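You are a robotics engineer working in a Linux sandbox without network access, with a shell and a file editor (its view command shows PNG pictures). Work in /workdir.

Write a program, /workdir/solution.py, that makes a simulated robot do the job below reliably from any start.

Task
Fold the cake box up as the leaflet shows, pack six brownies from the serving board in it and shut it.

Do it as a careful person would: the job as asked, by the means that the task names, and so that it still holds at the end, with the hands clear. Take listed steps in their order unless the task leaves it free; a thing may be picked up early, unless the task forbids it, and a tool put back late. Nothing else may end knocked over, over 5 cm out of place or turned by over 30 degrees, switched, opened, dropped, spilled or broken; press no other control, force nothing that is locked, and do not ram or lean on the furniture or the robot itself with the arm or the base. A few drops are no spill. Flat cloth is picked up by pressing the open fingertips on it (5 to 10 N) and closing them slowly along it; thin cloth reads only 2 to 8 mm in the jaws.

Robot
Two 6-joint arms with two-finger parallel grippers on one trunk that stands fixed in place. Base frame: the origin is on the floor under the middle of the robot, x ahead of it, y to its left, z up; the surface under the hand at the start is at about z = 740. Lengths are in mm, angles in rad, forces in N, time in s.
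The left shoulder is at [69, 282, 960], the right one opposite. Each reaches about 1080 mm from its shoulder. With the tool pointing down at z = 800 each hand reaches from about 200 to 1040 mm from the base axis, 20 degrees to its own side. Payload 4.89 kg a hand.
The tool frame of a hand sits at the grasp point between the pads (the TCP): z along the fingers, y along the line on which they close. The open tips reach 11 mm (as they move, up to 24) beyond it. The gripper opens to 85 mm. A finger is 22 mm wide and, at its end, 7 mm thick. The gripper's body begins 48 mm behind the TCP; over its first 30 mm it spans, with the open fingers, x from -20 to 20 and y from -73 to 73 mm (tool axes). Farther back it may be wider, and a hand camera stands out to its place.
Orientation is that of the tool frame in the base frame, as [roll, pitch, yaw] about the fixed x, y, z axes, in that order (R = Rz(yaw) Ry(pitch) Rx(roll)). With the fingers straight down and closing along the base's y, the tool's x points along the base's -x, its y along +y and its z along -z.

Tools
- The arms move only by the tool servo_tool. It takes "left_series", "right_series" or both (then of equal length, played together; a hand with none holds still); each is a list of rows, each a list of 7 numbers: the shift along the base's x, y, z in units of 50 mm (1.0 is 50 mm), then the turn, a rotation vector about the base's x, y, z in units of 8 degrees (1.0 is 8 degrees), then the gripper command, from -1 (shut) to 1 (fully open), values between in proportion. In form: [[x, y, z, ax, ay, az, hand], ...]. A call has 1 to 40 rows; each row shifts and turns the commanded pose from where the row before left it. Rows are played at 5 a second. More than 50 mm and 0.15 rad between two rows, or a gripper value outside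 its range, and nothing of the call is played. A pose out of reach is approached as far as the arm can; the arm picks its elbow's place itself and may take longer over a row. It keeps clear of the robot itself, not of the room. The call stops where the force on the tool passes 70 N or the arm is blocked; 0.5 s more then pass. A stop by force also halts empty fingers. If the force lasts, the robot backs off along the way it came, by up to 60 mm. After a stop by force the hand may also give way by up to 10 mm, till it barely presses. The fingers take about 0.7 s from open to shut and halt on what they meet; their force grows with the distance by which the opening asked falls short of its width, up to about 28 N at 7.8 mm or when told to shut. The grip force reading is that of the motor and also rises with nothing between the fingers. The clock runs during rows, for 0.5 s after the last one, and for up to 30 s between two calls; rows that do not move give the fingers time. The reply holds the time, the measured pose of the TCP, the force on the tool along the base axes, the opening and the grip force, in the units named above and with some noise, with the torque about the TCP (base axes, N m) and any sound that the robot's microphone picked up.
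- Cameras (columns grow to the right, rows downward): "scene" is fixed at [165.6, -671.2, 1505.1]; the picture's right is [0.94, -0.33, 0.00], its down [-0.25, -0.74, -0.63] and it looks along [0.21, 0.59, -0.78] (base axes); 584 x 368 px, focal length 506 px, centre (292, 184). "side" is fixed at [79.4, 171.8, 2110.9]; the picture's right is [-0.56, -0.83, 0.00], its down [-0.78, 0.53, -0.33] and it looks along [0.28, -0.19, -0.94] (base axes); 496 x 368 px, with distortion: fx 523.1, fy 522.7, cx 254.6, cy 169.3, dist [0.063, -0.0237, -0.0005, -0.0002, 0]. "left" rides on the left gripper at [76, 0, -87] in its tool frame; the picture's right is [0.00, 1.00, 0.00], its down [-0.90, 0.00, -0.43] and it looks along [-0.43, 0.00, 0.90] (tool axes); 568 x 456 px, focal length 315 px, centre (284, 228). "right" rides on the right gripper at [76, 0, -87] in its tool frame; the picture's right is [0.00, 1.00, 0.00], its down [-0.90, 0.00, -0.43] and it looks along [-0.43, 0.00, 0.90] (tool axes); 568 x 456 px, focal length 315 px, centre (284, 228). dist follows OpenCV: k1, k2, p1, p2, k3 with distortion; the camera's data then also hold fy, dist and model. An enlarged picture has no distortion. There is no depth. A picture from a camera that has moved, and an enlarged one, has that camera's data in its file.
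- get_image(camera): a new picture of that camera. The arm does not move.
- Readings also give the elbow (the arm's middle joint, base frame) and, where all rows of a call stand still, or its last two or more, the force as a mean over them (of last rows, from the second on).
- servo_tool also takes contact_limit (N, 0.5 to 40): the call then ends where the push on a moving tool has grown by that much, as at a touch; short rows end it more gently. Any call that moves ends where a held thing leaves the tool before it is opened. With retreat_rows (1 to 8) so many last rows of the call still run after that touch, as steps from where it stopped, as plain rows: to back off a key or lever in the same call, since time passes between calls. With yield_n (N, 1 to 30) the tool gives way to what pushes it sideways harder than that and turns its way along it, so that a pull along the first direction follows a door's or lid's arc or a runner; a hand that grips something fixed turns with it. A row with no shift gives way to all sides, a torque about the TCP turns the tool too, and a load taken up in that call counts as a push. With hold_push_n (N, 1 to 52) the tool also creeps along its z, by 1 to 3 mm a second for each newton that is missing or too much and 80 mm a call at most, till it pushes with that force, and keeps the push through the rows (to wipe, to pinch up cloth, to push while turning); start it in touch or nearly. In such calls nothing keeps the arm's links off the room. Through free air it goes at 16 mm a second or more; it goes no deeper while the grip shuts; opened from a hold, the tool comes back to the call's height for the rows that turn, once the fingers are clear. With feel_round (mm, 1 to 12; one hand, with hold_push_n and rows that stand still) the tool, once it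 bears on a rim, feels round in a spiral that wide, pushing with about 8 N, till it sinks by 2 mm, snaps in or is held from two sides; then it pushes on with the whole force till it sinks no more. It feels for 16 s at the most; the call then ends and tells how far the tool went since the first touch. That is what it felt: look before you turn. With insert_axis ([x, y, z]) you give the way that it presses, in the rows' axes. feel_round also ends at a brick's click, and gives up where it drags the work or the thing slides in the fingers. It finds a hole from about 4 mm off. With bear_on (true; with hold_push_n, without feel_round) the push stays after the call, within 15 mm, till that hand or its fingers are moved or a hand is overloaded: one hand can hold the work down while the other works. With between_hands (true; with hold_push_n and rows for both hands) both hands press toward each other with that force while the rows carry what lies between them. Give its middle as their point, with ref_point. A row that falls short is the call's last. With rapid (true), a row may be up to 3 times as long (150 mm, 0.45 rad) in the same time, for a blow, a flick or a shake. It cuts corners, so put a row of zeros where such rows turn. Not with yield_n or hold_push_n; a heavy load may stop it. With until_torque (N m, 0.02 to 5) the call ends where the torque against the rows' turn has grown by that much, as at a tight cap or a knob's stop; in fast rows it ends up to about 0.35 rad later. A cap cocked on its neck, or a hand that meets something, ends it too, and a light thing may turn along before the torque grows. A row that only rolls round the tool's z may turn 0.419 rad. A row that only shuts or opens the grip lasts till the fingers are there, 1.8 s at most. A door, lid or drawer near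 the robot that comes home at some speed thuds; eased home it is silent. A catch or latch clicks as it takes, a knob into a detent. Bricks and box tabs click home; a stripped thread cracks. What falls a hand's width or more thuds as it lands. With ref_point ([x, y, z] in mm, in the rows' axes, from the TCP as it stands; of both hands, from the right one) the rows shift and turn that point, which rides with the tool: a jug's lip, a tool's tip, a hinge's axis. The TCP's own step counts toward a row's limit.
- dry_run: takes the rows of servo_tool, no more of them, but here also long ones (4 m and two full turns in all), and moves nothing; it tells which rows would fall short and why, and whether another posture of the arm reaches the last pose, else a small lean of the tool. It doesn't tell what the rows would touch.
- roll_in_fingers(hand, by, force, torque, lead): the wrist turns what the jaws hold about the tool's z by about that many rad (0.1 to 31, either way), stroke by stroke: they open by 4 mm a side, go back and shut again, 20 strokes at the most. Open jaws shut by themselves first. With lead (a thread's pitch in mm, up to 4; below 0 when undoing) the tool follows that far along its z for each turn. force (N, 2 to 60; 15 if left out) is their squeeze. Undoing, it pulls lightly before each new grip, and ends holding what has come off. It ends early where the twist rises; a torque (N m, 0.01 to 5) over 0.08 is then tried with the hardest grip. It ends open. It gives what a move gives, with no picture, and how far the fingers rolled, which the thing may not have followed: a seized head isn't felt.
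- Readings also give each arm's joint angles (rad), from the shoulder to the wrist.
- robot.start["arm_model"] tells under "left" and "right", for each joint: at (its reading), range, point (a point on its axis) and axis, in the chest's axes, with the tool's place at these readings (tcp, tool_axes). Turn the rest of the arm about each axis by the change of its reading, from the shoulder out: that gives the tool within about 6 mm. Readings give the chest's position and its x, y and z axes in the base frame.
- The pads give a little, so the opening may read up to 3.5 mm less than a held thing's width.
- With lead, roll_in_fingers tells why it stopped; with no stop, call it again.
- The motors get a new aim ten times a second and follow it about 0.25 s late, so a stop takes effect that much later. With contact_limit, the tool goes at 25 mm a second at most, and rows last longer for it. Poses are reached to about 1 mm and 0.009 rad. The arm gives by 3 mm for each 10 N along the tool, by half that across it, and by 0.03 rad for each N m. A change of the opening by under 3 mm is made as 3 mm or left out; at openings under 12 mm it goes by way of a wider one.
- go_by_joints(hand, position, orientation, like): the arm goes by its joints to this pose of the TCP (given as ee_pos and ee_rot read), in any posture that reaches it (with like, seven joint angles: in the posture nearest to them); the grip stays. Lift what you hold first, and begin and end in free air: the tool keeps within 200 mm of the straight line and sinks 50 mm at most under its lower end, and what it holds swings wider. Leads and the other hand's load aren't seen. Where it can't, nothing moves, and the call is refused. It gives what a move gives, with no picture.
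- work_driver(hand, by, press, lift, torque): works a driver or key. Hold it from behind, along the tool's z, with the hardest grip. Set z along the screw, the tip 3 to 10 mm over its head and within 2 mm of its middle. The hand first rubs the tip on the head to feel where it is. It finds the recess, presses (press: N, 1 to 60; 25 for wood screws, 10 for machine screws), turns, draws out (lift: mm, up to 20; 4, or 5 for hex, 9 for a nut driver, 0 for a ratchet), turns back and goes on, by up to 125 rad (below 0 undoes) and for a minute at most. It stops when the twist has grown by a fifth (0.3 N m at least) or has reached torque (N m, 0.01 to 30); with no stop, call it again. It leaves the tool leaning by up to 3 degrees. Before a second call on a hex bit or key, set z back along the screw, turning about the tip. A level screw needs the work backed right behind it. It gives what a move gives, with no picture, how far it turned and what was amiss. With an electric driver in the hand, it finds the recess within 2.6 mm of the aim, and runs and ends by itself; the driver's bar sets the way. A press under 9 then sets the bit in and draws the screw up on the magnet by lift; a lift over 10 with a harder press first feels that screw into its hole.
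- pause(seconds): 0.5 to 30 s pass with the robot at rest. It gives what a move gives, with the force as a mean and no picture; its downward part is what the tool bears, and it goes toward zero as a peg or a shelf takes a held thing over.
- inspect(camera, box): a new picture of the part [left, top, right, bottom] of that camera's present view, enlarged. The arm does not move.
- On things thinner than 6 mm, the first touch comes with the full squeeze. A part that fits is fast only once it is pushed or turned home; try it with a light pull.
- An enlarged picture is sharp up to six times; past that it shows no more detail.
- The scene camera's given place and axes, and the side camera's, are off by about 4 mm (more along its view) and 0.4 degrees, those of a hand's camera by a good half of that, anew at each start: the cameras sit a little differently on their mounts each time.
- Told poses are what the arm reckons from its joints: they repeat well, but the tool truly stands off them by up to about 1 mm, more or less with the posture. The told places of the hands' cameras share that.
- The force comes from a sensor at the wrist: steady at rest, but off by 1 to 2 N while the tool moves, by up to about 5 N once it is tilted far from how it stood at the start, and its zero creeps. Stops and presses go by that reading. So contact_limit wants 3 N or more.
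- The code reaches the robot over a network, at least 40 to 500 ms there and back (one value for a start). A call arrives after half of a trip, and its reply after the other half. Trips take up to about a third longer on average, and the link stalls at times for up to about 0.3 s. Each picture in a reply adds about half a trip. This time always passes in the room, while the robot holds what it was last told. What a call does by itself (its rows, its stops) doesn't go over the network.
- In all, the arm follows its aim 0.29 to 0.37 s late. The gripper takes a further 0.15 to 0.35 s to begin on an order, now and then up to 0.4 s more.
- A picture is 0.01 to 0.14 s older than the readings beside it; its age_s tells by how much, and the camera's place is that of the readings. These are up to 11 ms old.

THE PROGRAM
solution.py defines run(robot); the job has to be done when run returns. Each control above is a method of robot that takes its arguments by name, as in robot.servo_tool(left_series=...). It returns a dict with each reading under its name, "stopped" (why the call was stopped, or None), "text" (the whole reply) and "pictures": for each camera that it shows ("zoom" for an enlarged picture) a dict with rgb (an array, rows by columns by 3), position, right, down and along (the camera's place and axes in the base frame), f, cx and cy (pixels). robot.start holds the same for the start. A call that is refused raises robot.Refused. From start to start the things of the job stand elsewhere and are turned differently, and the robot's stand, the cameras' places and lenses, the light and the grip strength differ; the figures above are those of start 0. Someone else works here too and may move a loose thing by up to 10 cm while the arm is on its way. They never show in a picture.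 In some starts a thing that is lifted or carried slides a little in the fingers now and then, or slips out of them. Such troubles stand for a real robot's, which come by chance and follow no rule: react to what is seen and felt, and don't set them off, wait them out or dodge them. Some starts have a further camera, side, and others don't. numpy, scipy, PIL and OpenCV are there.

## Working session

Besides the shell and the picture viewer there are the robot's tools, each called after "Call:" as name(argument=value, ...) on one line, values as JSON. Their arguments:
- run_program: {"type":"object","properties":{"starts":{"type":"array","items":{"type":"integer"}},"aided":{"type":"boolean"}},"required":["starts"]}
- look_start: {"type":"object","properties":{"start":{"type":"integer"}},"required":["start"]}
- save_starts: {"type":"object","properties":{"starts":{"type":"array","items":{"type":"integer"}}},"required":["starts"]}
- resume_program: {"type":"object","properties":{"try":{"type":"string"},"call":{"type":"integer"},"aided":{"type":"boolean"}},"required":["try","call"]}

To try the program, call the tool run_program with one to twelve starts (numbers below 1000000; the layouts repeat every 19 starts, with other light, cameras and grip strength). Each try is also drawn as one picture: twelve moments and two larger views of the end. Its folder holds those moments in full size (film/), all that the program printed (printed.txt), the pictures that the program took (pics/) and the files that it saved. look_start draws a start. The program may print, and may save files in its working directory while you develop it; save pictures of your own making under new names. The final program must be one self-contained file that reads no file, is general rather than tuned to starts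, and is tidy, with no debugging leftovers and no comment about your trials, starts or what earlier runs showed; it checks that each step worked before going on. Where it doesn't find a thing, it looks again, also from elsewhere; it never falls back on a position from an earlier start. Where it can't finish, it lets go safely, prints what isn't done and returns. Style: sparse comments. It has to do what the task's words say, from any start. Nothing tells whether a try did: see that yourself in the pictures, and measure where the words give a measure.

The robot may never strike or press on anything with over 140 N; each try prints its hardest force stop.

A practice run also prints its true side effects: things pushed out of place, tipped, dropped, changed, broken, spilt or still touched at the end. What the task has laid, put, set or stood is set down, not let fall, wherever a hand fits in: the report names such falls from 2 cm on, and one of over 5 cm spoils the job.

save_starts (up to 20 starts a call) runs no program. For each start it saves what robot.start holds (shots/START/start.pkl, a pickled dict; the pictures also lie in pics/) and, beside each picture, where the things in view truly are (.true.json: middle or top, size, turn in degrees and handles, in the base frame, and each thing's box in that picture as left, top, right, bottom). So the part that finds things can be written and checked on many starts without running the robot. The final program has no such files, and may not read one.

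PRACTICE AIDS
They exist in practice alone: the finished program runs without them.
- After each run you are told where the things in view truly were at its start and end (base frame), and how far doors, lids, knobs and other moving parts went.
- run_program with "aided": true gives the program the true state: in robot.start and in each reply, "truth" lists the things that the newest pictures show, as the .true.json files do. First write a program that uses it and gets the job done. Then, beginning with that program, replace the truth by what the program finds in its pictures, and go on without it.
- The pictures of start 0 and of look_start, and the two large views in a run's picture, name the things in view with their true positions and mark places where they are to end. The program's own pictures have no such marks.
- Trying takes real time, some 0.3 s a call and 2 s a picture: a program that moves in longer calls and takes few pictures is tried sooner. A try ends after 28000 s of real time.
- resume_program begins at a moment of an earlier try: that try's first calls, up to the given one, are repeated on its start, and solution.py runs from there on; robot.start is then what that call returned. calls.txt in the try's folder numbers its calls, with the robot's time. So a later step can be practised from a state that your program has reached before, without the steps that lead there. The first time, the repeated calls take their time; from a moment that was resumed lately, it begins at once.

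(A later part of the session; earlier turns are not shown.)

View /tmp/scene.png

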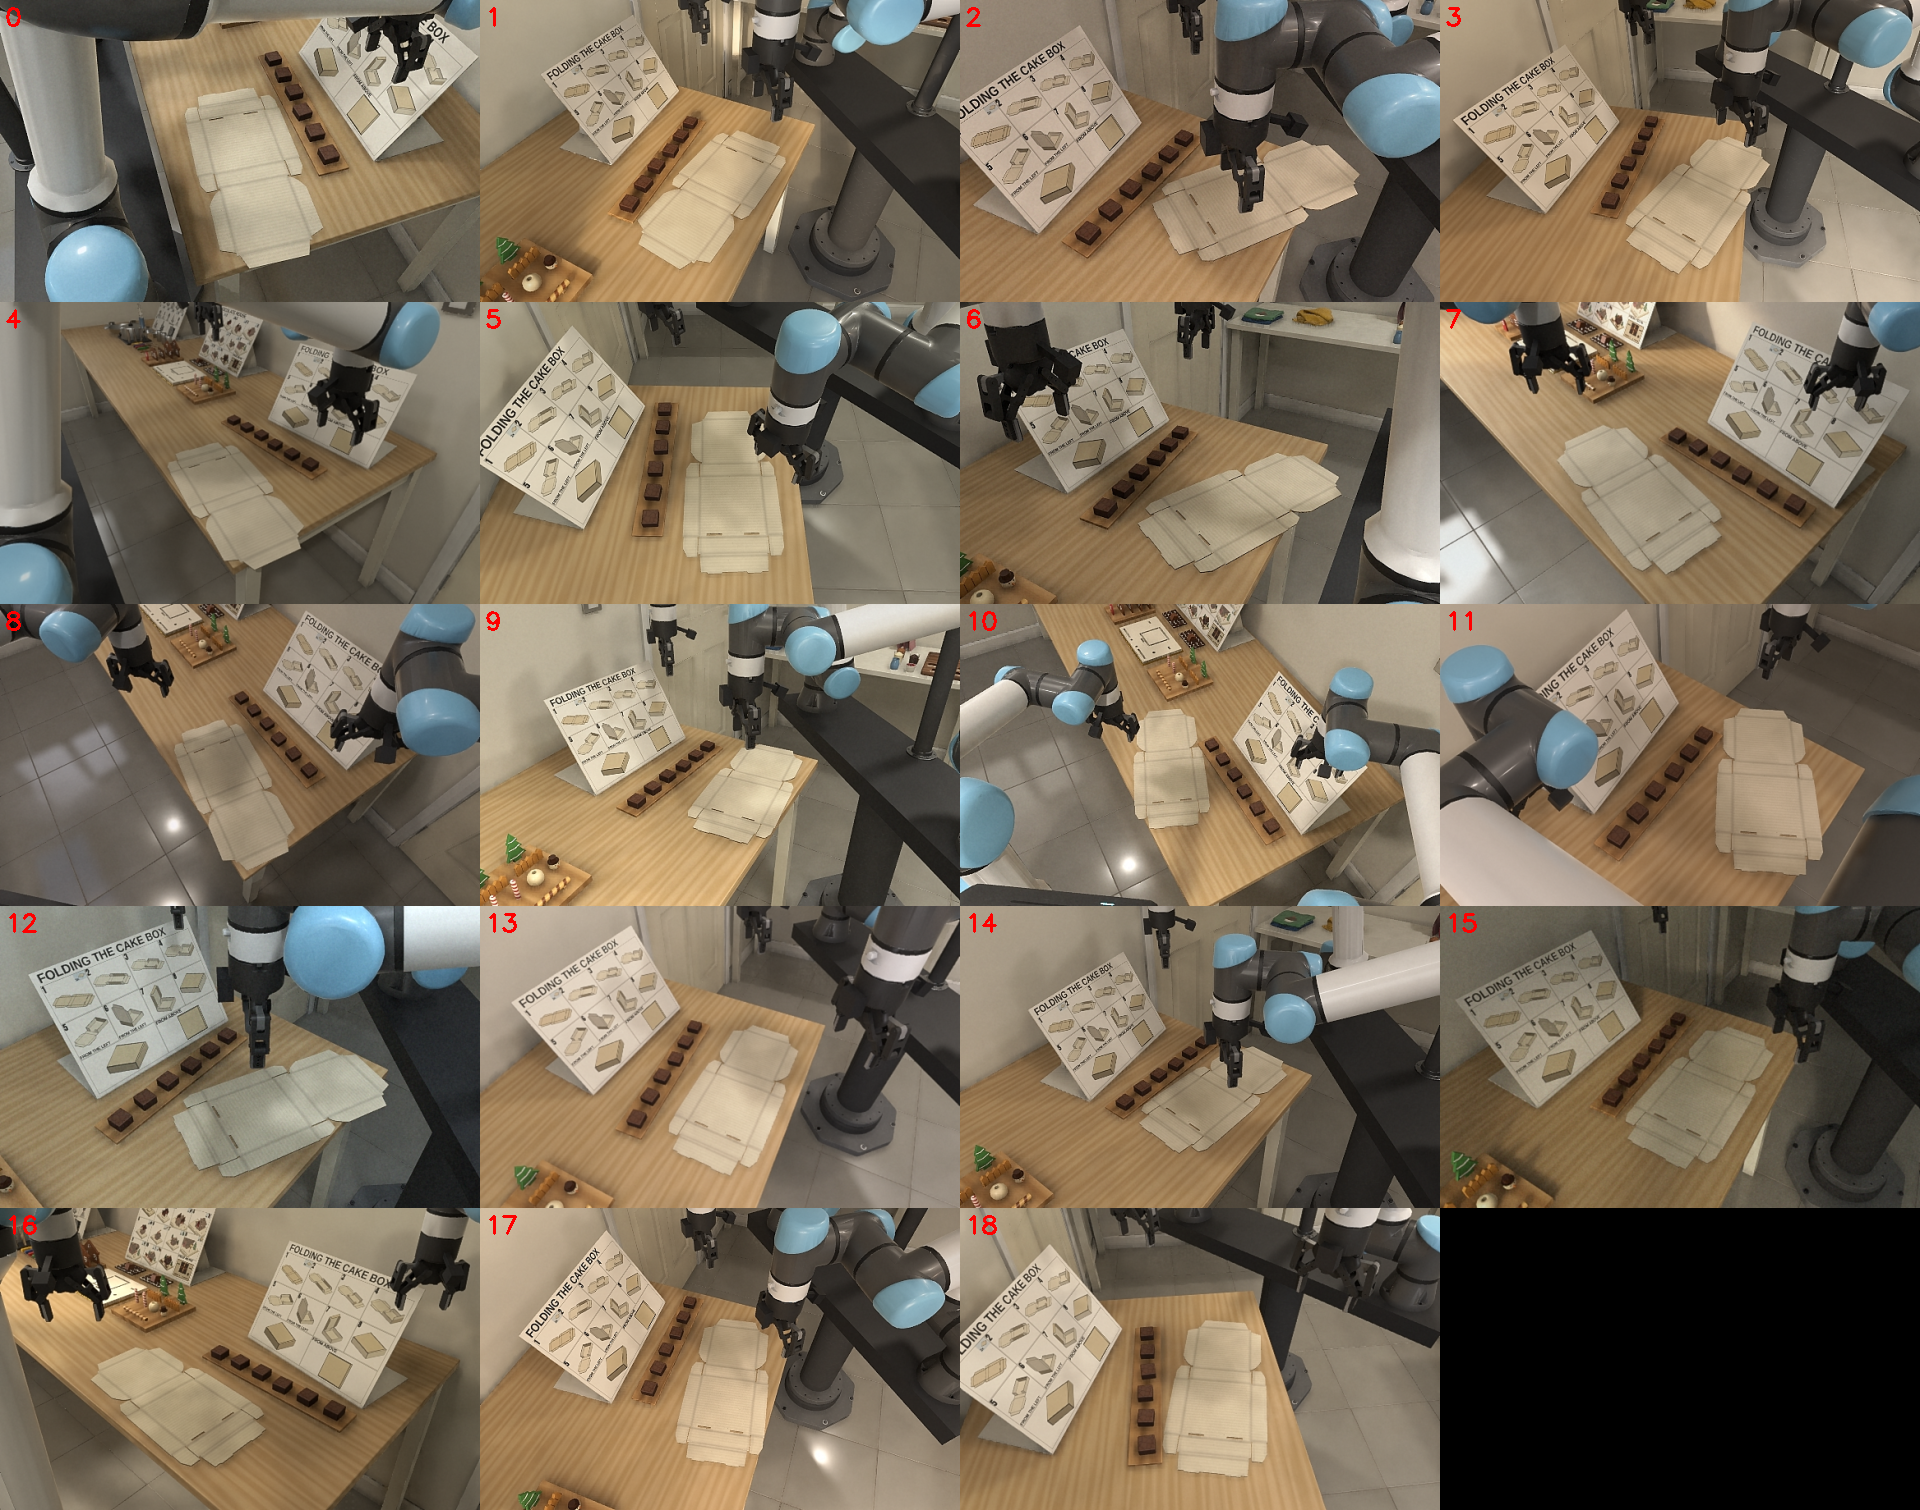

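View /tmp/side.png

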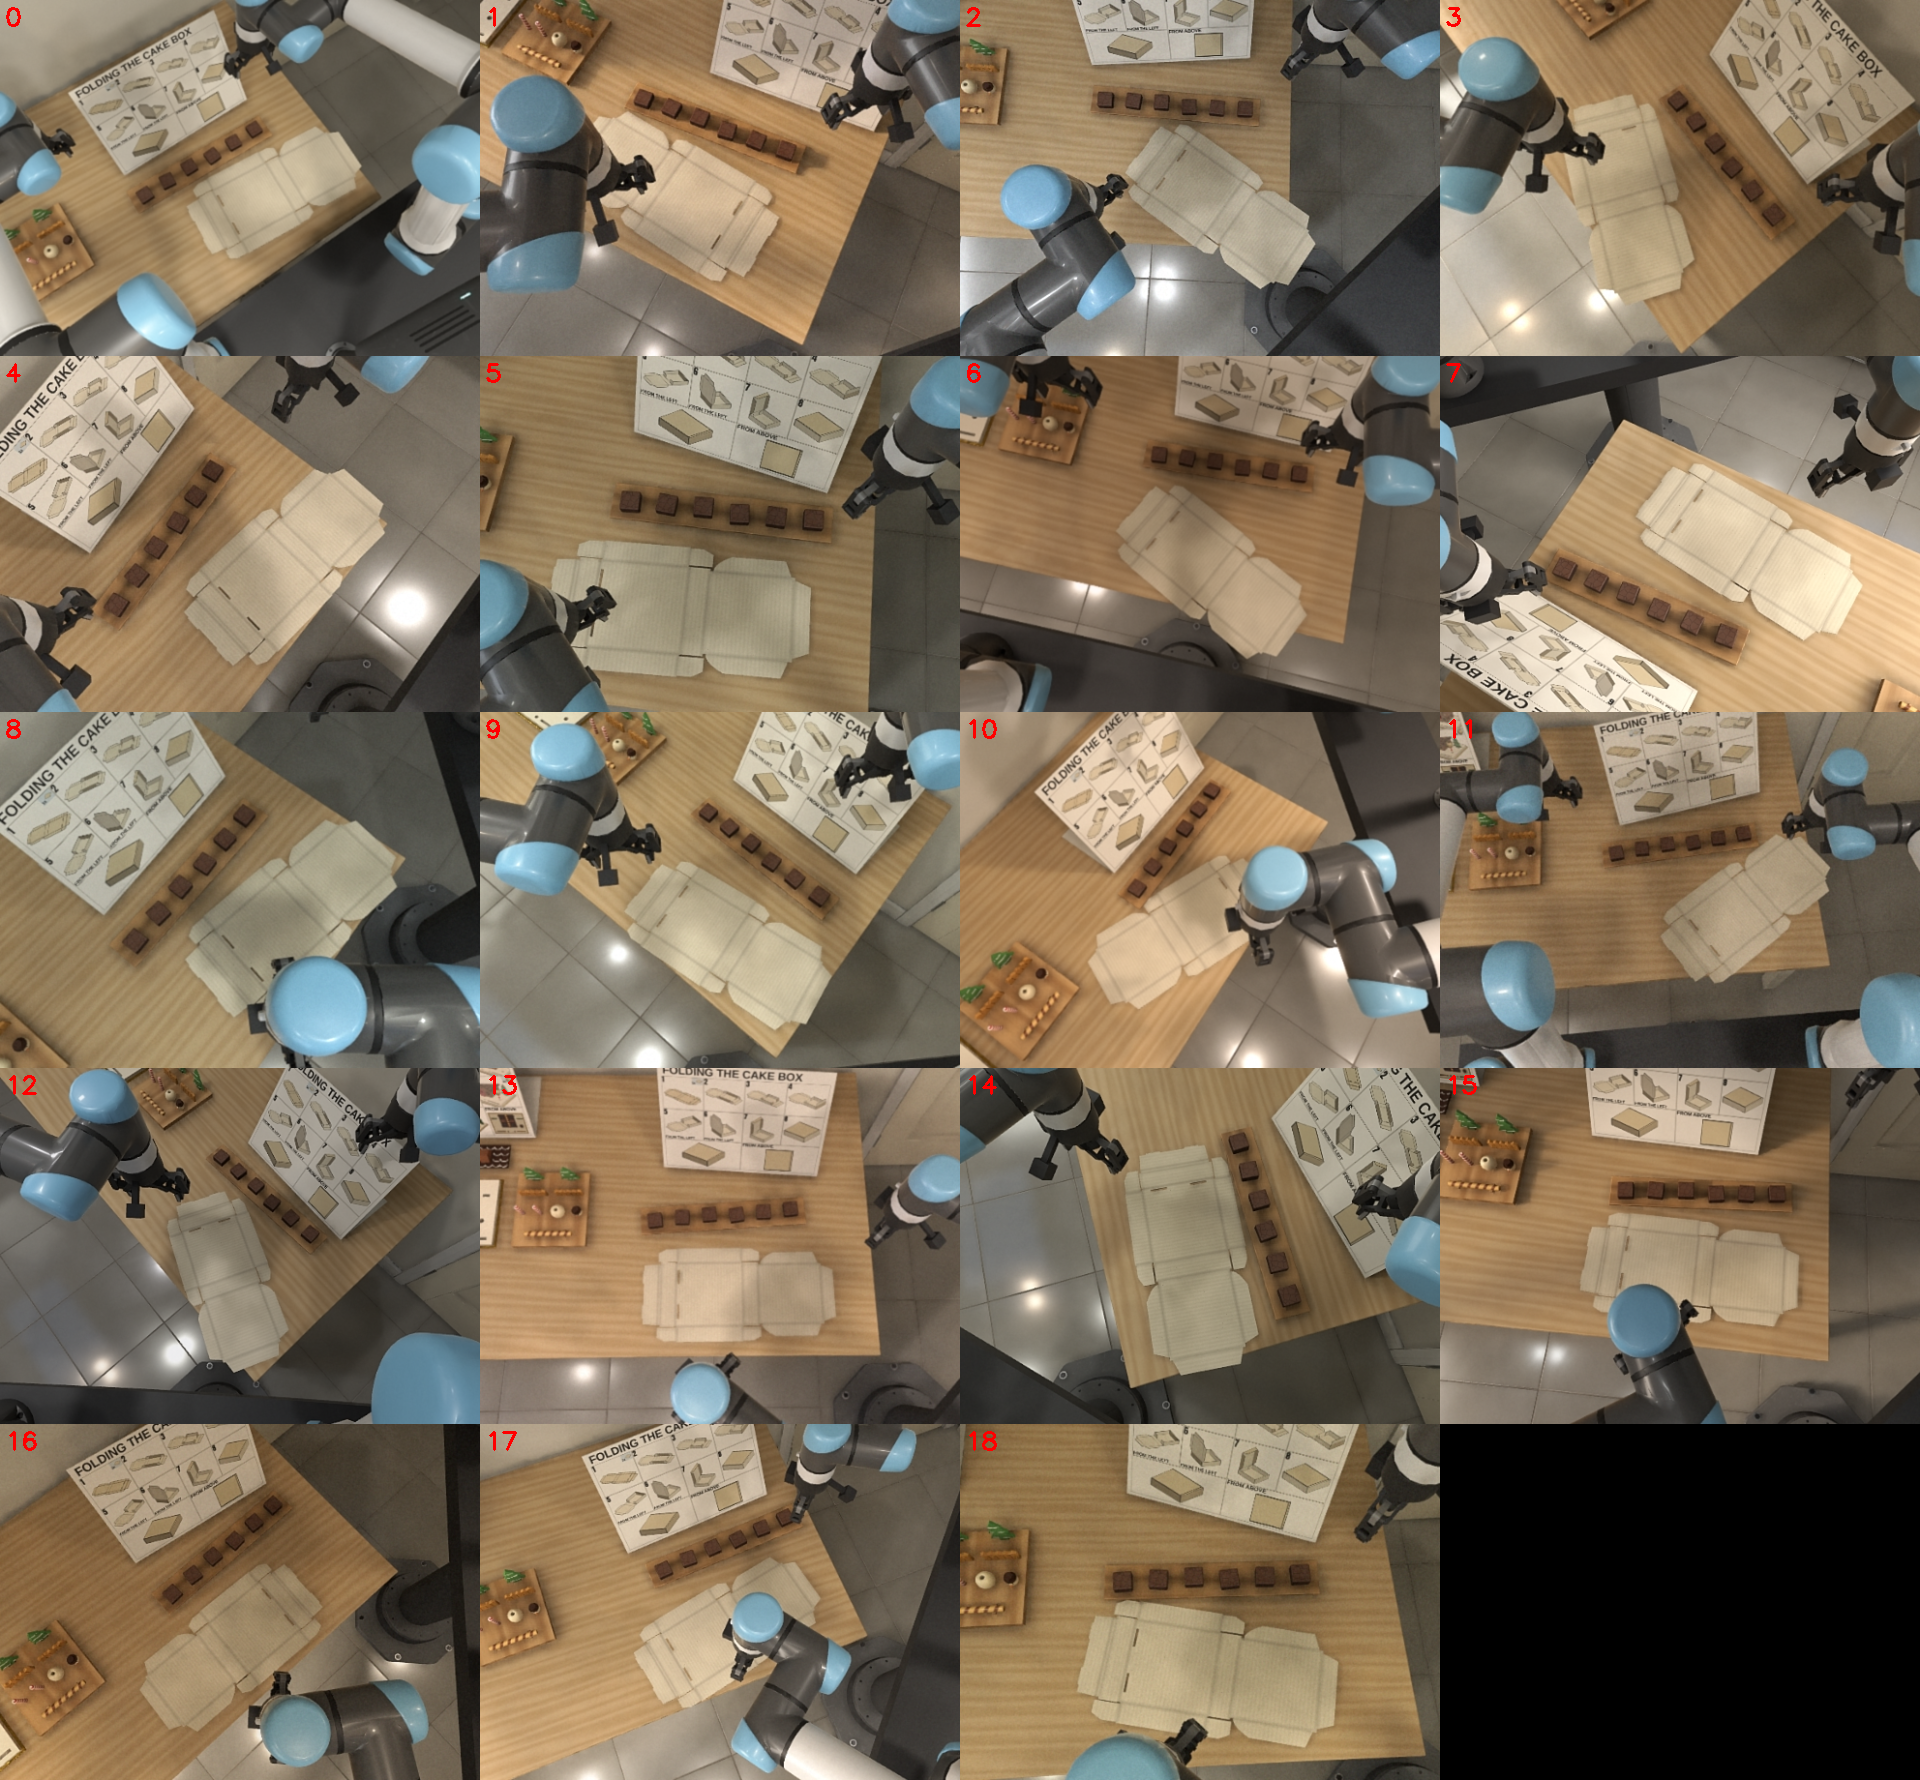

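```bash
cd /workdir; cat > solution.py <<'EOF'
import numpy as np, pickle
from scipy.spatial.transform import Rotation as Rot
def run(robot):
    st=robot.start
    print(st.get('truth'))
    r=robot.inspect(camera='scene', box=[60,20,260,200])
    print(r['text'])
    r=robot.inspect(camera='side', box=[190,0,380,120])
    r=robot.inspect(camera='side', box=[200,10,290,80])
    r=robot.inspect(camera='side', box=[280,10,370,80])
    r=robot.inspect(camera='side', box=[160,170,380,300])
    print(r.keys())
EOF
```

```text
(no output)
```

Call:
run_program(starts=[13], aided=true)

```text
start 13: the program ran to its end; ended at 1 s after 5 calls; force stops 0; side effects: none; picture: runs/003_start13/film.png
truly, at the start (base frame, mm): cake box middle [742.0, 198.0, 741.0], turned 135.0 degrees; brownie middle [747.0, -111.0, 759.0], turned -129.0 degrees; cake box inside top [741.0, 197.0, 743.0], turned 135.0 degrees; brownie middle [981.0, 162.0, 759.0], turned -128.0 degrees; brownie middle [838.0, 1.0, 759.0], turned -126.0 degrees; brownie middle [935.0, 107.0, 759.0], turned -135.0 degrees; brownie middle [890.0, 51.0, 759.0], turned -130.0 degrees; brownie middle [792.0, -55.0, 759.0], turned -133.0 degrees; cake box lid flap middle [528.0, -17.0, 741.0], turned to 0.0 degrees (shut 90.0, open 0.0); cake box left lid wing middle [659.0, -16.0, 741.0], turned to 0.0 degrees (shut 90.0, open 0.0); cake box lid middle [596.0, 51.0, 741.0], turned to 0.0 degrees (shut 90.0, open 0.0); cake box right side middle [671.0, 269.0, 741.0], turned to 0.0 degrees (shut 90.0, open 0.0); cake box right lid wing middle [529.0, 114.0, 741.0], turned to 0.0 degrees (shut 90.0, open 0.0); cake box right back ear middle [596.0, 194.0, 741.0], turned to 0.0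 degrees (shut 90.0, open 0.0); cake box right front ear middle [747.0, 345.0, 741.0], turned to 0.0 degrees (shut 90.0, open 0.0); cake box left back ear middle [739.0, 52.0, 741.0], turned to 0.0 degrees (shut 90.0, open 0.0)
truly, at the end (base frame, mm): cake box middle [742.0, 198.0, 741.0], turned 135.0 degrees; brownie middle [747.0, -111.0, 759.0], turned -129.0 degrees; cake box inside top [741.0, 197.0, 743.0], turned 135.0 degrees; brownie middle [981.0, 162.0, 759.0], turned -128.0 degrees; brownie middle [838.0, 1.0, 759.0], turned -126.0 degrees; brownie middle [935.0, 107.0, 759.0], turned -135.0 degrees; brownie middle [890.0, 51.0, 759.0], turned -130.0 degrees; brownie middle [792.0, -55.0, 759.0], turned -133.0 degrees; cake box lid flap middle [528.0, -17.0, 741.0], turned to 0.0 degrees (shut 90.0, open 0.0); cake box left lid wing middle [659.0, -16.0, 741.0], turned to 0.0 degrees (shut 90.0, open 0.0); cake box lid middle [596.0, 51.0, 741.0], turned to 0.0 degrees (shut 90.0, open 0.0); cake box right side middle [671.0, 269.0, 741.0], turned to 0.0 degrees (shut 90.0, open 0.0); cake box right lid wing middle [529.0, 114.0, 741.0], turned to 0.0 degrees (shut 90.0, open 0.0); cake box right back ear middle [596.0, 194.0, 741.0], turned to 0.0 degrees (shut 90.0, open 0.0); cake box right front ear middle [747.0, 345.0, 741.0], turned to 0.0 degrees (shut 90.0, open 0.0); cake box left back ear middle [739.0, 52.0, 741.0], turned to 0.0 degrees (shut 90.0, open 0.0)
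truly, parts that move: cake box lid flap turns from 90 (shut) to 0 (open) degrees: 0 at the start, 0 to 0 on the way, 0 at the end; cake box left lid wing turns from 90 (shut) to 0 (open) degrees: 0 at the start, 0 to 0 on the way, 0 at the end; cake box lid turns from 90 (shut) to 0 (open) degrees: 0 at the start, 0 to 0 on the way, 0 at the end; cake box right side turns from 90 (shut) to 0 (open) degrees: 0 at the start, 0 to 0 on the way, 0 at the end; cake box right lid wing turns from 90 (shut) to 0 (open) degrees: 0 at the start, 0 to 0 on the way, 0 at the end; cake box right back ear turns from 90 (shut) to 0 (open) degrees: 0 at the start, 0 to 0 on the way, 0 at the end; cake box right front ear turns from 90 (shut) to 0 (open) degrees: 0 at the start, 0 to 0 on the way, 0 at the end; cake box left back ear turns from 90 (shut) to 0 (open) degrees: 0 at the start, 0 to 0 on the way, 0 at the end
'brownie', 'centre': [981.0, 162.0, 759.0], 'size': [38.0, 38.0, 22.0], 'yaw': -128.0, 'tilt': 0, 'foot_top_z': [748.0, 770.0]}, {'name': 'brownie', 'centre': [838.0, 1.0, 759.0], 'size': [38.0, 38.0, 22.0], 'yaw': -126.0, 'tilt': 0, 'foot_top_z': [748.0, 770.0]}, {'name': 'brownie', 'centre': [935.0, 107.0, 759.0], 'size': [38.0, 38.0, 22.0], 'yaw': -135.0, 'tilt': 0, 'foot_top_z': [748.0, 770.0]}, {'name': 'brownie', 'centre': [890.0, 51.0, 759.0], 'size': [38.0, 38.0, 22.0], 'yaw': -130.0, 'tilt': 0, 'foot_top_z': [748.0, 770.0]}, {'name': 'brownie', 'centre': [792.0, -55.0, 759.0], 'size': [38.0, 38.0, 22.0], 'yaw': -133.0, 'tilt': 0, 'foot_top_z': [748.0, 770.0]}, {'name': 'cake box lid flap', 'centre': [528.0, -17.0, 741.0], 'handles': [[522.0, -23.0, 741.0]], 'moves': 'turns', 'axis': [-0.71, 0.71, 0.0], 'pivot': [539.0, -7.0, 741.0], 'now': 0.0, 'shut_open': [90.0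, 0.0]}, {'name': 'cake box left lid wing', 'centre': [659.0, -16.0, 741.0], 'handles': [[659.0, -27.0, 741.0]], 'moves': 'turns', 'axis': [-0.71, -0.71, 0.0], 'pivot': [650.0, -3.0, 741.0], 'now': 0.0, 'shut_open': [90.0, 0.0]}, {'name': 'cake box lid', 'centre': [596.0, 51.0, 741.0], 'moves': 'turns', 'axis': [-0.71, 0.71, 0.0], 'pivot': [654.0, 109.0, 741.0], 'now': 0.0, 'shut_open': [90.0, 0.0]}, {'name': 'cake box right side', 'centre': [671.0, 269.0, 741.0], 'moves': 'turns', 'axis': [0.71, 0.71, 0.0], 'pivot': [685.0, 255.0, 741.0], 'now': 0.0, 'shut_open': [90.0, 0.0]}, {'name': 'cake box right lid wing', 'centre': [529.0, 114.0, 741.0], 'handles': [[517.0, 114.0, 741.0]], 'moves': 'turns', 'axis': [0.71, 0.71, 0.0], 'pivot': [541.0, 105.0, 741.0], 'now': 0.0, 'shut_open': [90.0, 0.0]}, {'name': 'cake box right back ear', 'centre': [596.0, 194.0, 741.0], 'handles': [[588.0, 180.0, 741.0]], 'moves': 'turns', 'axis': [-0.71, 0.71, 0.0], 'pivot': [612.0, 211.0, 741.0], 'now': 0.0, 'shut_open': [90.0, 0.0]}, {'name': 'cake box right front ear', 'centre': [747.0, 345.0, 741.0], 'handles': [[762.0, 355.0, 741.0]], 'moves': 'turns', 'axis': [0.71, -0.71, 0.0], 'pivot': [729.0, 329.0, 741.0], 'now': 0.0, 'shut_open': [90.0, 0.0]}, {'name': 'cake box left back ear', 'centre': [739.0, 52.0, 741.0], 'handles': [[722.0, 46.0, 741.0]], 'moves': 'turns', 'axis': [-0.71, 0.71, 0.0], 'pivot': [756.0, 67.0, 741.0], 'now': 0.0, 'shut_open': [90.0, 0.0]}]
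2.04 times; it has an f, cx and cy of its own
dict_keys(['stopped', 'text', '2.26 times; it has an f, cx and cy of its own', 'truth', 'pictures'])
```

```bash
cd /workdir; ls -R runs/003_start13; cat runs/003_start13/calls.txt; cat runs/003_start13/pics/*zoom*.json | head -20
```

```text
runs/003_start13:
calls.txt
film
film.png
pics
printed.txt
solution.py

runs/003_start13/film:
00_0s.png
01_0s.png
02_0s.png
03_0s.png
04_0s.png
05_0s.png
06_1s.png
07_1s.png
08_1s.png
09_1s.png
10_1s.png
11_1s.png

runs/003_start13/pics:
000_left.json
000_left.png
000_right.json
000_right.png
000_scene.json
000_scene.png
000_side.json
000_side.png
001_zoom.json
001_zoom.png
002_zoom.json
002_zoom.png
003_zoom.json
003_zoom.png
004_zoom.json
004_zoom.png
005_zoom.json
005_zoom.png
1 0.1 s inspect
2 0.2 s inspect
3 0.3 s inspect
4 0.4 s inspect
5 0.5 s inspect
{"position": [922.1, 632.5, 1472.9], "right": [-0.9429, 0.3331, 0.0], "down": [0.25, 0.7076, -0.6609], "along": [-0.2201, -0.6231, -0.7505], "f": 810.4, "cx": 561.9, "cy": 335.3, "age_s": 0.103}{"position": [565.1, 308.6, 2044.3], "right": [-0.7131, -0.7011, 0.0], "down": [-0.6744, 0.686, -0.2729], "along": [0.1913, -0.1946, -0.962], "f": 1370.0, "cx": 168.9, "cy": 469.1, "age_s": 0.088}{"position": [565.1, 308.6, 2044.3], "right": [-0.7131, -0.7011, 0.0], "down": [-0.6744, 0.686, -0.2729], "along": [0.1913, -0.1946, -0.962], "f": 2780.5, "cx": 298.7, "cy": 842.3, "age_s": 0.065}{"position": [565.1, 308.6, 2044.3], "right": [-0.7131, -0.7011, 0.0], "down": [-0.6744, 0.686, -0.2729], "along": [0.1913, -0.1946, -0.962], "f": 2777.0, "cx": -124.1, "cy": 840.9, "age_s": 0.088}{"position": [565.1, 308.6, 2044.3], "right": [-0.7131, -0.7011, 0.0], "down": [-0.6744, 0.686, -0.2729], "along": [0.1913, -0.1946, -0.962], "f": 1182.8, "cx":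 213.3, "cy": 36.1, "age_s": 0.054}
```

View /workdir/runs/003_start13/pics/002_zoom.png

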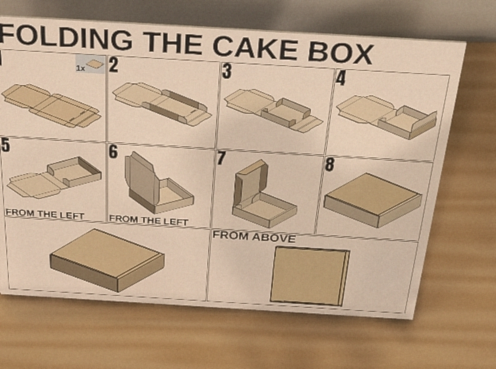

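View /workdir/runs/003_start13/pics/003_zoom.png

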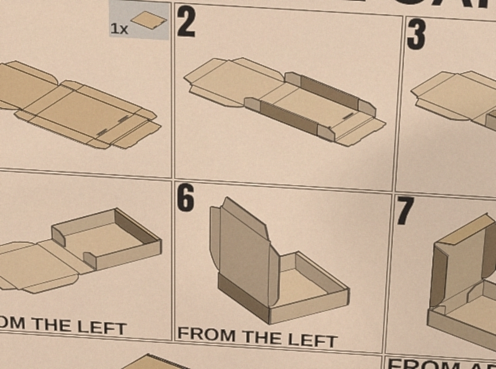

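View /workdir/runs/003_start13/pics/004_zoom.png

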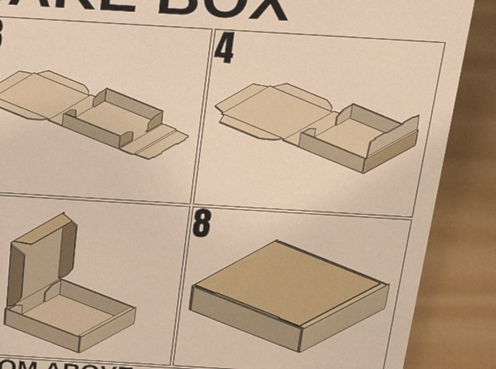

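View /workdir/runs/003_start13/pics/005_zoom.png

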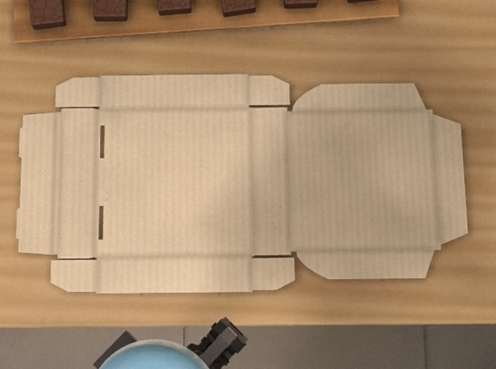

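View /workdir/runs/003_start13/film.png

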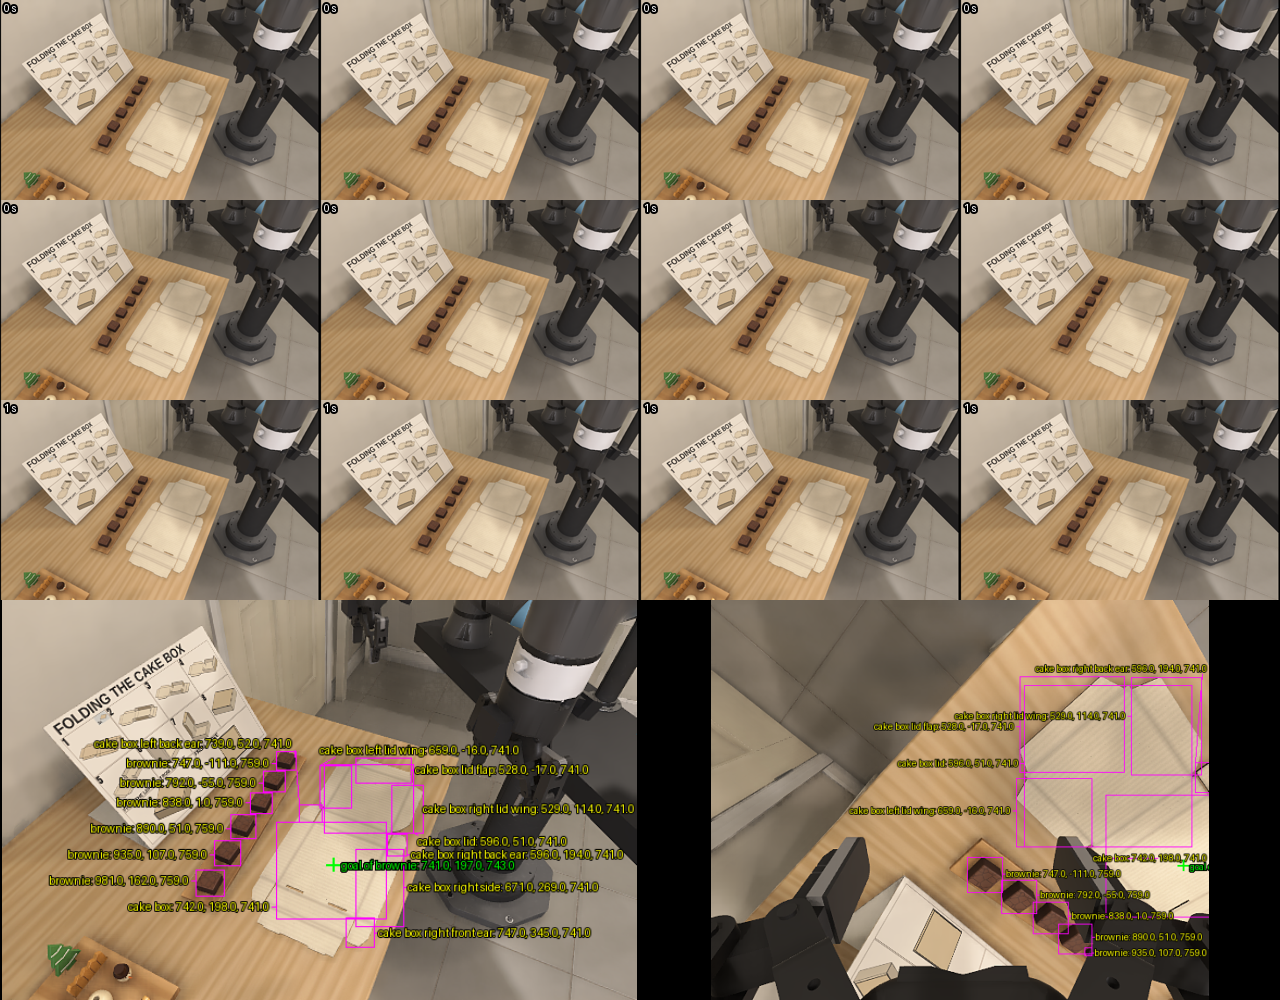

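```bash
cd /workdir; cat > /tmp/geo.py <<'EOF'
import json,numpy as np,collections,pickle
acc=collections.defaultdict(list)
for s in range(19):
    t={}
    for cam in ['scene','side','left','right']:
        j=json.load(open(f'shots/{s}/pics/000_{cam}.true.json'))
        for o in j['things']:
            t[o['name']+(str(o['centre']) if o['name']=='brownie' else '')]=o
    b=t['cake box']; c=np.array(b['centre']); a=np.radians(b['yaw'])
    R=np.array([[np.cos(a),-np.sin(a),0],[np.sin(a),np.cos(a),0],[0,0,1]])
    br=np.array([o['centre'] for k,o in t.items() if k.startswith('brownie')])
    d=pickle.load(open(f'shots/{s}/start.pkl','rb'))
    print(s,b['centre'],b['yaw'],b['size'],'leaf',t.get('leaflet',{}).get('centre'),t.get('leaflet',{}).get('yaw'),'brown',br.mean(0).round(),len(br), 'rel',(R.T@(br.mean(0)-c)).round(), d['chest position'], [k for k in t if 'board' in k], d['left_ee_pos'],d['right_ee_pos'])
    for k,o in t.items():
        if k.startswith('cake box '):
            for f in ['centre','pivot','top']:
                if f in o: acc[k,f].append(R.T@(np.array(o[f])-c))
            if 'handles' in o: acc[k,'handle'].append(R.T@(np.array(o['handles'][0])-c))
            if 'axis' in o: acc[k,'axis'].append(R.T@(np.array(o['axis'])))
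for k in sorted(acc): print(k,np.mean(acc[k],0).round(1),np.std(acc[k],0).round(1),len(acc[k]))
EOF
python3 /tmp/geo.py
```

```text
0 [374.0, -56.0, 742.0] 175.0 [163.0, 173.0, 3.0] leaf [737.0, -6.0, 873.0] -89.0 brown [548.   5. 759.] 6 rel [-168.  -76.   17.] [0.1, 0.2, 960.0] [] [651.3, 322.1, 1008.4] [593.0, -197.9, 1034.6]
1 [567.0, 21.0, 742.0] -50.0 [163.0, 173.0, 3.0] leaf [820.0, -332.0, 873.0] -131.0 brown [739. -74. 759.] 6 rel [183.  71.  17.] [-0.0, -0.1, 960.2] [] [541.5, 145.4, 1051.4] [561.8, -286.0, 1015.0]
2 [568.0, 36.0, 741.0] 102.0 [163.0, 173.0, 3.0] leaf None None brown [762. -67. 759.] 6 rel [-141. -169.   18.] [0.0, 0.1, 960.0] [] [633.0, 214.0, 1001.2] [585.9, -291.9, 981.0]
3 [659.0, 134.0, 741.0] 113.0 [163.0, 173.0, 3.0] leaf None None brown [ 700. -114.  759.] 6 rel [-244.   59.   18.] [0.1, -0.1, 960.2] [] [579.9, 173.8, 991.1] [543.1, -319.4, 1022.4]
4 [506.0, -77.0, 741.0] 174.0 [163.0, 173.0, 3.0] leaf None None brown [736. -16. 759.] 6 rel [-223.  -85.   18.] [-0.0, 0.1, 959.9] [] [652.9, 217.1, 1064.2] [654.9, -343.8, 985.9]
5 [694.0, 188.0, 741.0] 138.0 [163.0, 173.0, 3.0] leaf None None brown [745. -46. 759.] 6 rel [-194.  140.   18.] [0.1, -0.1, 960.0] [] [662.4, 272.2, 986.1] [560.2, -205.0, 979.3]
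6 [414.0, 48.0, 741.0] 153.0 [163.0, 173.0, 3.0] leaf [850.0, -49.0, 873.0] -92.0 brown [650.  -6. 759.] 6 rel [-235.  -59.   18.] [-0.2, 0.1, 960.0] ['serving board'] [605.1, 305.6, 1046.8] [617.3, -205.5, 1006.0]
7 [604.0, 63.0, 742.0] -51.0 [163.0, 173.0, 3.0] leaf [821.0, -295.0, 873.0] -137.0 brown [ 714. -136.  759.] 6 rel [224. -39.  17.] [0.0, 0.0, 959.9] ['serving board'] [680.7, 238.4, 1016.1] [690.5, -331.8, 976.9]
8 [618.0, 30.0, 741.0] 125.0 [163.0, 173.0, 3.0] leaf None None brown [ 767. -111.  759.] 6 rel [-201.  -41.   18.] [0.2, 0.1, 960.1] [] [636.2, 208.9, 1020.5] [522.0, -295.2, 1060.6]
9 [500.0, 1.0, 741.0] 141.0 [163.0, 173.0, 3.0] leaf [807.0, -335.0, 873.0] -140.0 brown [ 663. -169.  759.] 6 rel [-234.   29.   18.] [0.2, -0.1, 959.9] [] [547.8, 119.1, 1017.4] [641.9, -352.3, 1026.6]
10 [617.0, 173.0, 742.0] -67.0 [163.0, 173.0, 3.0] leaf [760.0, -199.0, 873.0] -136.0 brown [662. -52. 759.] 6 rel [224. -46.  17.] [0.1, -0.0, 960.1] [] [555.2, 297.0, 1014.4] [555.8, -249.4, 1071.6]
11 [423.0, -108.0, 741.0] -147.0 [163.0, 173.0, 3.0] leaf None None brown [649.   1. 759.] 6 rel [-249.   31.   18.] [-0.0, -0.0, 960.0] [] [664.5, 293.1, 1005.2] [555.2, -299.7, 973.4]
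12 [529.0, -12.0, 741.0] 113.0 [163.0, 173.0, 3.0] leaf [798.0, -289.0, 873.0] -138.0 brown [ 704. -135.  759.] 6 rel [-181. -113.   18.] [0.1, 0.1, 959.9] [] [552.5, 94.1, 1035.0] [686.8, -383.1, 1038.3]
13 [742.0, 198.0, 741.0] 135.0 [163.0, 173.0, 3.0] leaf None None brown [864.  26. 759.] 6 rel [-208.   36.   18.] [0.1, -0.0, 960.0] [] [577.9, 348.9, 1075.9] [541.1, -147.4, 996.8]
14 [582.0, -19.0, 741.0] 129.0 [163.0, 173.0, 3.0] leaf [853.0, -301.0, 873.0] -126.0 brown [ 668. -166.  759.] 6 rel [-168.   26.   18.] [-0.0, -0.1, 960.1] [] [546.0, 127.2, 982.3] [648.1, -353.0, 1038.5]
15 [693.0, 57.0, 742.0] 135.0 [163.0, 173.0, 3.0] leaf None None brown [ 767. -131.  759.] 6 rel [-185.   80.   17.] [-0.1, -0.1, 960.0] [] [537.5, 157.2, 983.2] [657.1, -460.8, 982.7]
16 [670.0, 213.0, 742.0] -47.0 [163.0, 173.0, 3.0] leaf [885.0, -139.0, 873.0] -143.0 brown [762.  14. 759.] 6 rel [208. -69.  17.] [-0.0, 0.2, 960.0] [] [621.0, 409.0, 1021.2] [702.2, -285.7, 994.3]
17 [638.0, 193.0, 741.0] 146.0 [163.0, 173.0, 3.0] leaf None None brown [698. -72. 759.] 6 rel [-199.  186.   18.] [0.0, 0.2, 960.1] ['serving board'] [520.5, 209.0, 1000.9] [537.8, -158.3, 977.4]
18 [719.0, 202.0, 742.0] 123.0 [163.0, 173.0, 3.0] leaf [904.0, -187.0, 873.0] -154.0 brown [778.  18. 759.] 6 rel [-186.   50.   17.] [-0.1, -0.0, 960.1] [] [586.3, 330.4, 1075.0] [593.7, -159.2, 1025.6]
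('cake box back wall', 'axis') [1. 0. 0.] [0. 0. 0.] 12
('cake box back wall', 'centre') [1.000e-01 1.062e+02 0.000e+00] [0.6 0.5 0. ] 12
('cake box back wall', 'pivot') [ 0.1 86.6  0. ] [0.8 0.4 0. ] 12
('cake box front wall', 'axis') [-1.  0.  0.] [0. 0. 0.] 10
('cake box front wall', 'centre') [  -0.3 -106.5    0. ] [0.7 0.5 0. ] 10
('cake box front wall', 'pivot') [ -0.2 -86.5   0. ] [0.5 0.4 0. ] 10
('cake box inner wall', 'axis') [-1.  0.  0.] [0. 0. 0.] 7
('cake box inner wall', 'centre') [  -0.4 -151.4    0. ] [0.5 0.6 0. ] 7
('cake box inner wall', 'handle') [  -0.6 -162.5    0. ] [0.8 0.4 0. ] 7
('cake box inner wall', 'pivot') [  -0.5 -132.3    0. ] [0.6 0.5 0. ] 7
('cake box inside', 'top') [0.1 1.7 1.6] [0.4 0.4 0.5] 19
('cake box left back ear', 'axis') [1. 0. 0.] [0. 0. 0.] 11
('cake box left back ear', 'centre') [-101.   105.4    0. ] [0.6 0.6 0. ] 11
('cake box left back ear', 'handle') [-93.1 121.6   0. ] [0.9 0.6 0. ] 11
('cake box left back ear', 'pivot') [-101.8   83.1    0. ] [0.7 0.6 0. ] 11
('cake box left front ear', 'axis') [-1.  0.  0.] [0. 0. 0.] 5
('cake box left front ear', 'centre') [-100.9 -107.     0. ] [0.4 0.5 0. ] 5
('cake box left front ear', 'handle') [ -93.1 -125.4    0. ] [0.7 0.7 0. ] 5
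('cake box left front ear', 'pivot') [-102.   -82.8    0. ] [0.6 0.5 0. ] 5
('cake box left lid wing', 'axis') [-0.  1.  0.] [0. 0. 0.] 9
('cake box left lid wing', 'centre') [-92.  209.8  -0.4] [1.2 0.6 0.5] 9
('cake box left lid wing', 'handle') [-100.3  218.3   -0.4] [1.3 0.7 0.5] 9
('cake box left lid wing', 'pivot') [-77.1 207.3  -0.4] [1.5 0.7 0.5] 9
('cake box left side', 'axis') [0. 1. 0.] [0. 0. 0.] 7
('cake box left side', 'centre') [-101.1    0.2    0. ] [0.3 0.7 0. ] 7
('cake box left side', 'pivot') [-81.2   0.1   0. ] [0.3 0.6 0. ] 7
('cake box lid', 'axis') [1. 0. 0.] [0. 0. 0.] 10
('cake box lid', 'centre') [-1.000e-01  2.074e+02 -5.000e-01] [1.3 0.4 0.5] 10
('cake box lid', 'pivot') [-1.000e-01  1.256e+02 -5.000e-01] [0.9 0.5 0.5] 10
('cake box lid flap', 'axis') [1. 0. 0.] [0. 0. 0.] 7
('cake box lid flap', 'centre') [-3.000e-01  3.036e+02 -1.000e-01] [1.6 0.4 0.3] 7
('cake box lid flap', 'handle') [-1.000e-01  3.118e+02 -1.000e-01] [1.9 0.4 0.3] 7
('cake box lid flap', 'pivot') [-3.000e-01  2.888e+02 -1.000e-01] [1.8 0.3 0.3] 7
('cake box right back ear', 'axis') [ 1. -0.  0.] [0. 0. 0.] 10
('cake box right back ear', 'centre') [101.4 105.2   0. ] [0.6 0.5 0. ] 10
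('cake box right back ear', 'handle') [ 97.2 121.4   0. ] [0.7 0.4 0. ] 10
('cake box right back ear', 'pivot') [102.   82.9   0. ] [0.5 0.4 0. ] 10
('cake box right front ear', 'axis') [-1.  0.  0.] [0. 0. 0.] 11
('cake box right front ear', 'centre') [ 100.5 -107.7    0. ] [0.4 0.3 0. ] 11
('cake box right front ear', 'handle') [  96.4 -125.9    0. ] [0.7 0.6 0. ] 11
('cake box right front ear', 'pivot') [101.7 -83.6   0. ] [0.5 0.4 0. ] 11
('cake box right lid wing', 'axis') [ 0. -1.  0.] [0. 0. 0.] 6
('cake box right lid wing', 'centre') [ 9.160e+01  2.099e+02 -2.000e-01] [1.2 0.4 0.4] 6
('cake box right lid wing', 'handle') [ 1.000e+02  2.185e+02 -2.000e-01] [1.4 0.6 0.4] 6
('cake box right lid wing', 'pivot') [ 7.690e+01  2.073e+02 -2.000e-01] [1.3 0.6 0.4] 6
('cake box right side', 'axis') [-0. -1.  0.] [0. 0. 0.] 11
('cake box right side', 'centre') [101.2  -0.3   0. ] [0.5 0.2 0. ] 11
('cake box right side', 'pivot') [81.3 -0.3  0. ] [0.3 0.5 0. ] 11
('cake box wall top', 'axis') [-1.  0.  0.] [0. 0. 0.] 8
('cake box wall top', 'centre') [  -0.4 -129.1    0. ] [0.6 0.2 0. ] 8
('cake box wall top', 'pivot') [  -0.3 -125.5    0. ] [0.8 0.5 0. ] 8
```

```bash
mkdir -p /workdir/dev; cd /workdir/dev; cat > lib0.py <<'EOF'
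import numpy as np, pickle, cv2
from scipy.spatial.transform import Rotation as Rot
np.set_printoptions(precision=1, suppress=True, linewidth=200)
A=np.array
def unit(v): v=A(v,float); return v/np.linalg.norm(v)
def rot(axis,deg): return Rot.from_rotvec(unit(axis)*np.radians(deg)).as_matrix()
def tool(z,x):
    z=unit(z); x=A(x,float); x=unit(x-z*(x@z)); return np.c_[x,np.cross(z,x),z]
def cmd_of(w): return float(np.clip(w/42.5-1,-1,1))
class Bot:
    def __init__(s,robot):
        s.r=robot; s.last=dict(robot.start); s.grip={}; s.cmd={}; s.parts={}; s.n=0
        if 'left_ee_pos' not in s.last: s.last.update(robot.pause(seconds=0.5))
        for h in ('left','right'):
            s.grip[h]=s.last[h+'_gripper_width']; s.cmd[h]=s.pose(h)
            if s.grip[h]<3: s.grip[h]=0
            if s.grip[h]>84: s.grip[h]=85
        s.note(robot.start)
    def note(s,r):
        s.last.update(r)
        t=r.get('truth')
        if t:
            for o in t: s.parts[o['name']]=dict(o,n=s.n)
            s.brown=[o for o in t if o['name']=='brownie']
    def pose(s,h): return A(s.last[h+'_ee_pos'],float), Rot.from_euler('xyz',s.last[h+'_ee_rot']).as_matrix()
    def force(s,h): return A(s.last[h+'_contact_force'],float)
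    def rows(s,h,way,step,turn):
        p,R=s.cmd[h]; g=s.grip[h]; out=[]
        for w in way:
            q,Q=A(w[0],float),w[1]; g2=w[2] if len(w)>2 else g
            rv=Rot.from_matrix(Q@R.T).as_rotvec()
            n=max(1,int(np.ceil(max(np.linalg.norm(q-p)/step,np.linalg.norm(rv)/turn)-1e-6)))
            for i in range(n): out.append([*((q-p)/n/50),*(np.degrees(rv)/n/8),cmd_of(g+(g2-g)*(i+1)/n)])
            p,R,g=q,Q,g2
        return out,(p,R),g
    def go(s,step=45,turn=0.14,hold=0,**kw):
        ser={}; end={}
        for h in ('left','right'):
            if h in kw:
                w=kw.pop(h)
                if isinstance(w,tuple): w=[w]
                ser[h],e,g=s.rows(h,w,step,turn); end[h]=(e,g)
        n=max(len(v) for v in ser.values())+hold
        for h in ser: ser[h]+= [[0]*6+[ser[h][-1][6]]]*(n-len(ser[h]))
        for i in range(0,n,40):
            r=s.r.servo_tool(**{h+'_series':[[float(x) for x in row] for row in v[i:i+40]] for h,v in ser.items()},**kw)
            s.n+=1; s.note(r)
            if r['stopped']: break
        for h,(e,g) in end.items():
            s.grip[h]=g
            s.cmd[h]=s.pose(h) if (r['stopped'] or 'hold_push_n' in kw or 'yield_n' in kw) else e
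        if r['stopped']: print('STOP',r['stopped'])
        s.reply=r
        return r
    def pic(s,cam,box=None):
        r=s.r.get_image(camera=cam) if box is None else s.r.inspect(camera=cam,box=box)
        s.n+=1; s.note(r); return list(r['pictures'].values())[0]
    def box(s):
        b=s.parts['cake box']; return A([*b['centre'][:2],740.]),rot([0,0,1],b['yaw'])
    def angles(s): return {k[9:]:v['now'] for k,v in s.parts.items() if 'now' in v and v['n']==s.n and 'cake' in k}
EOF
cat > e1.py <<'EOF'
def run(robot):
    b=Bot(robot); c,B=b.box(); print(c)
    R=tool([0,0,-1],[-1,0,0])
    def look(h,pt,d):
        Rl=R@rot([0,1,0],25.5)
        cam=A([76,0,-87.]); al=Rl@A([-.43,0,.9]); 
        r=b.go(**{h:(c+B@A(pt)-al*d-Rl@cam,Rl)})
        print(r['text']); print(b.cmd[h][0], list(r['pictures']), al)
        b.pic(h)
    b.go(left=(A([500,350,1050]),R))
    look('right',[0,0,0],330)
    look('right',[0,200,0],260)
    look('right',[0,-110,0],220)
    b.pic('right',[100,100,330,300])
    b.pic('right',[300,100,530,300])
    b.go(right=(c+B@A([0,0,40]),R,0))
    r=b.go(right=(c+B@A([0,0,15]),R,0),contact_limit=4,step=2); print(r['text'])
    r=robot.pause(seconds=0.5); print(r['text'])
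    b.pic('right');b.pic('scene')
    b.go(right=(c+B@A([0,0,40]),R,0)); print(b.reply['text'])
    b.go(right=(c+B@A([-140,0,40]),R,0))
    r=b.go(right=(c+B@A([-140,0,15]),R,0),contact_limit=4,step=2); print(r['text'])
    r=robot.pause(seconds=0.5); print(r['text'])
    b.pic('right')
EOF
cat > mk.sh <<'EOF'
#!/bin/bash
cd /workdir/dev; cat "$@" > ../solution.py
EOF
chmod +x mk.sh; ./mk.sh lib0.py e1.py
```

```text
(no output)
```

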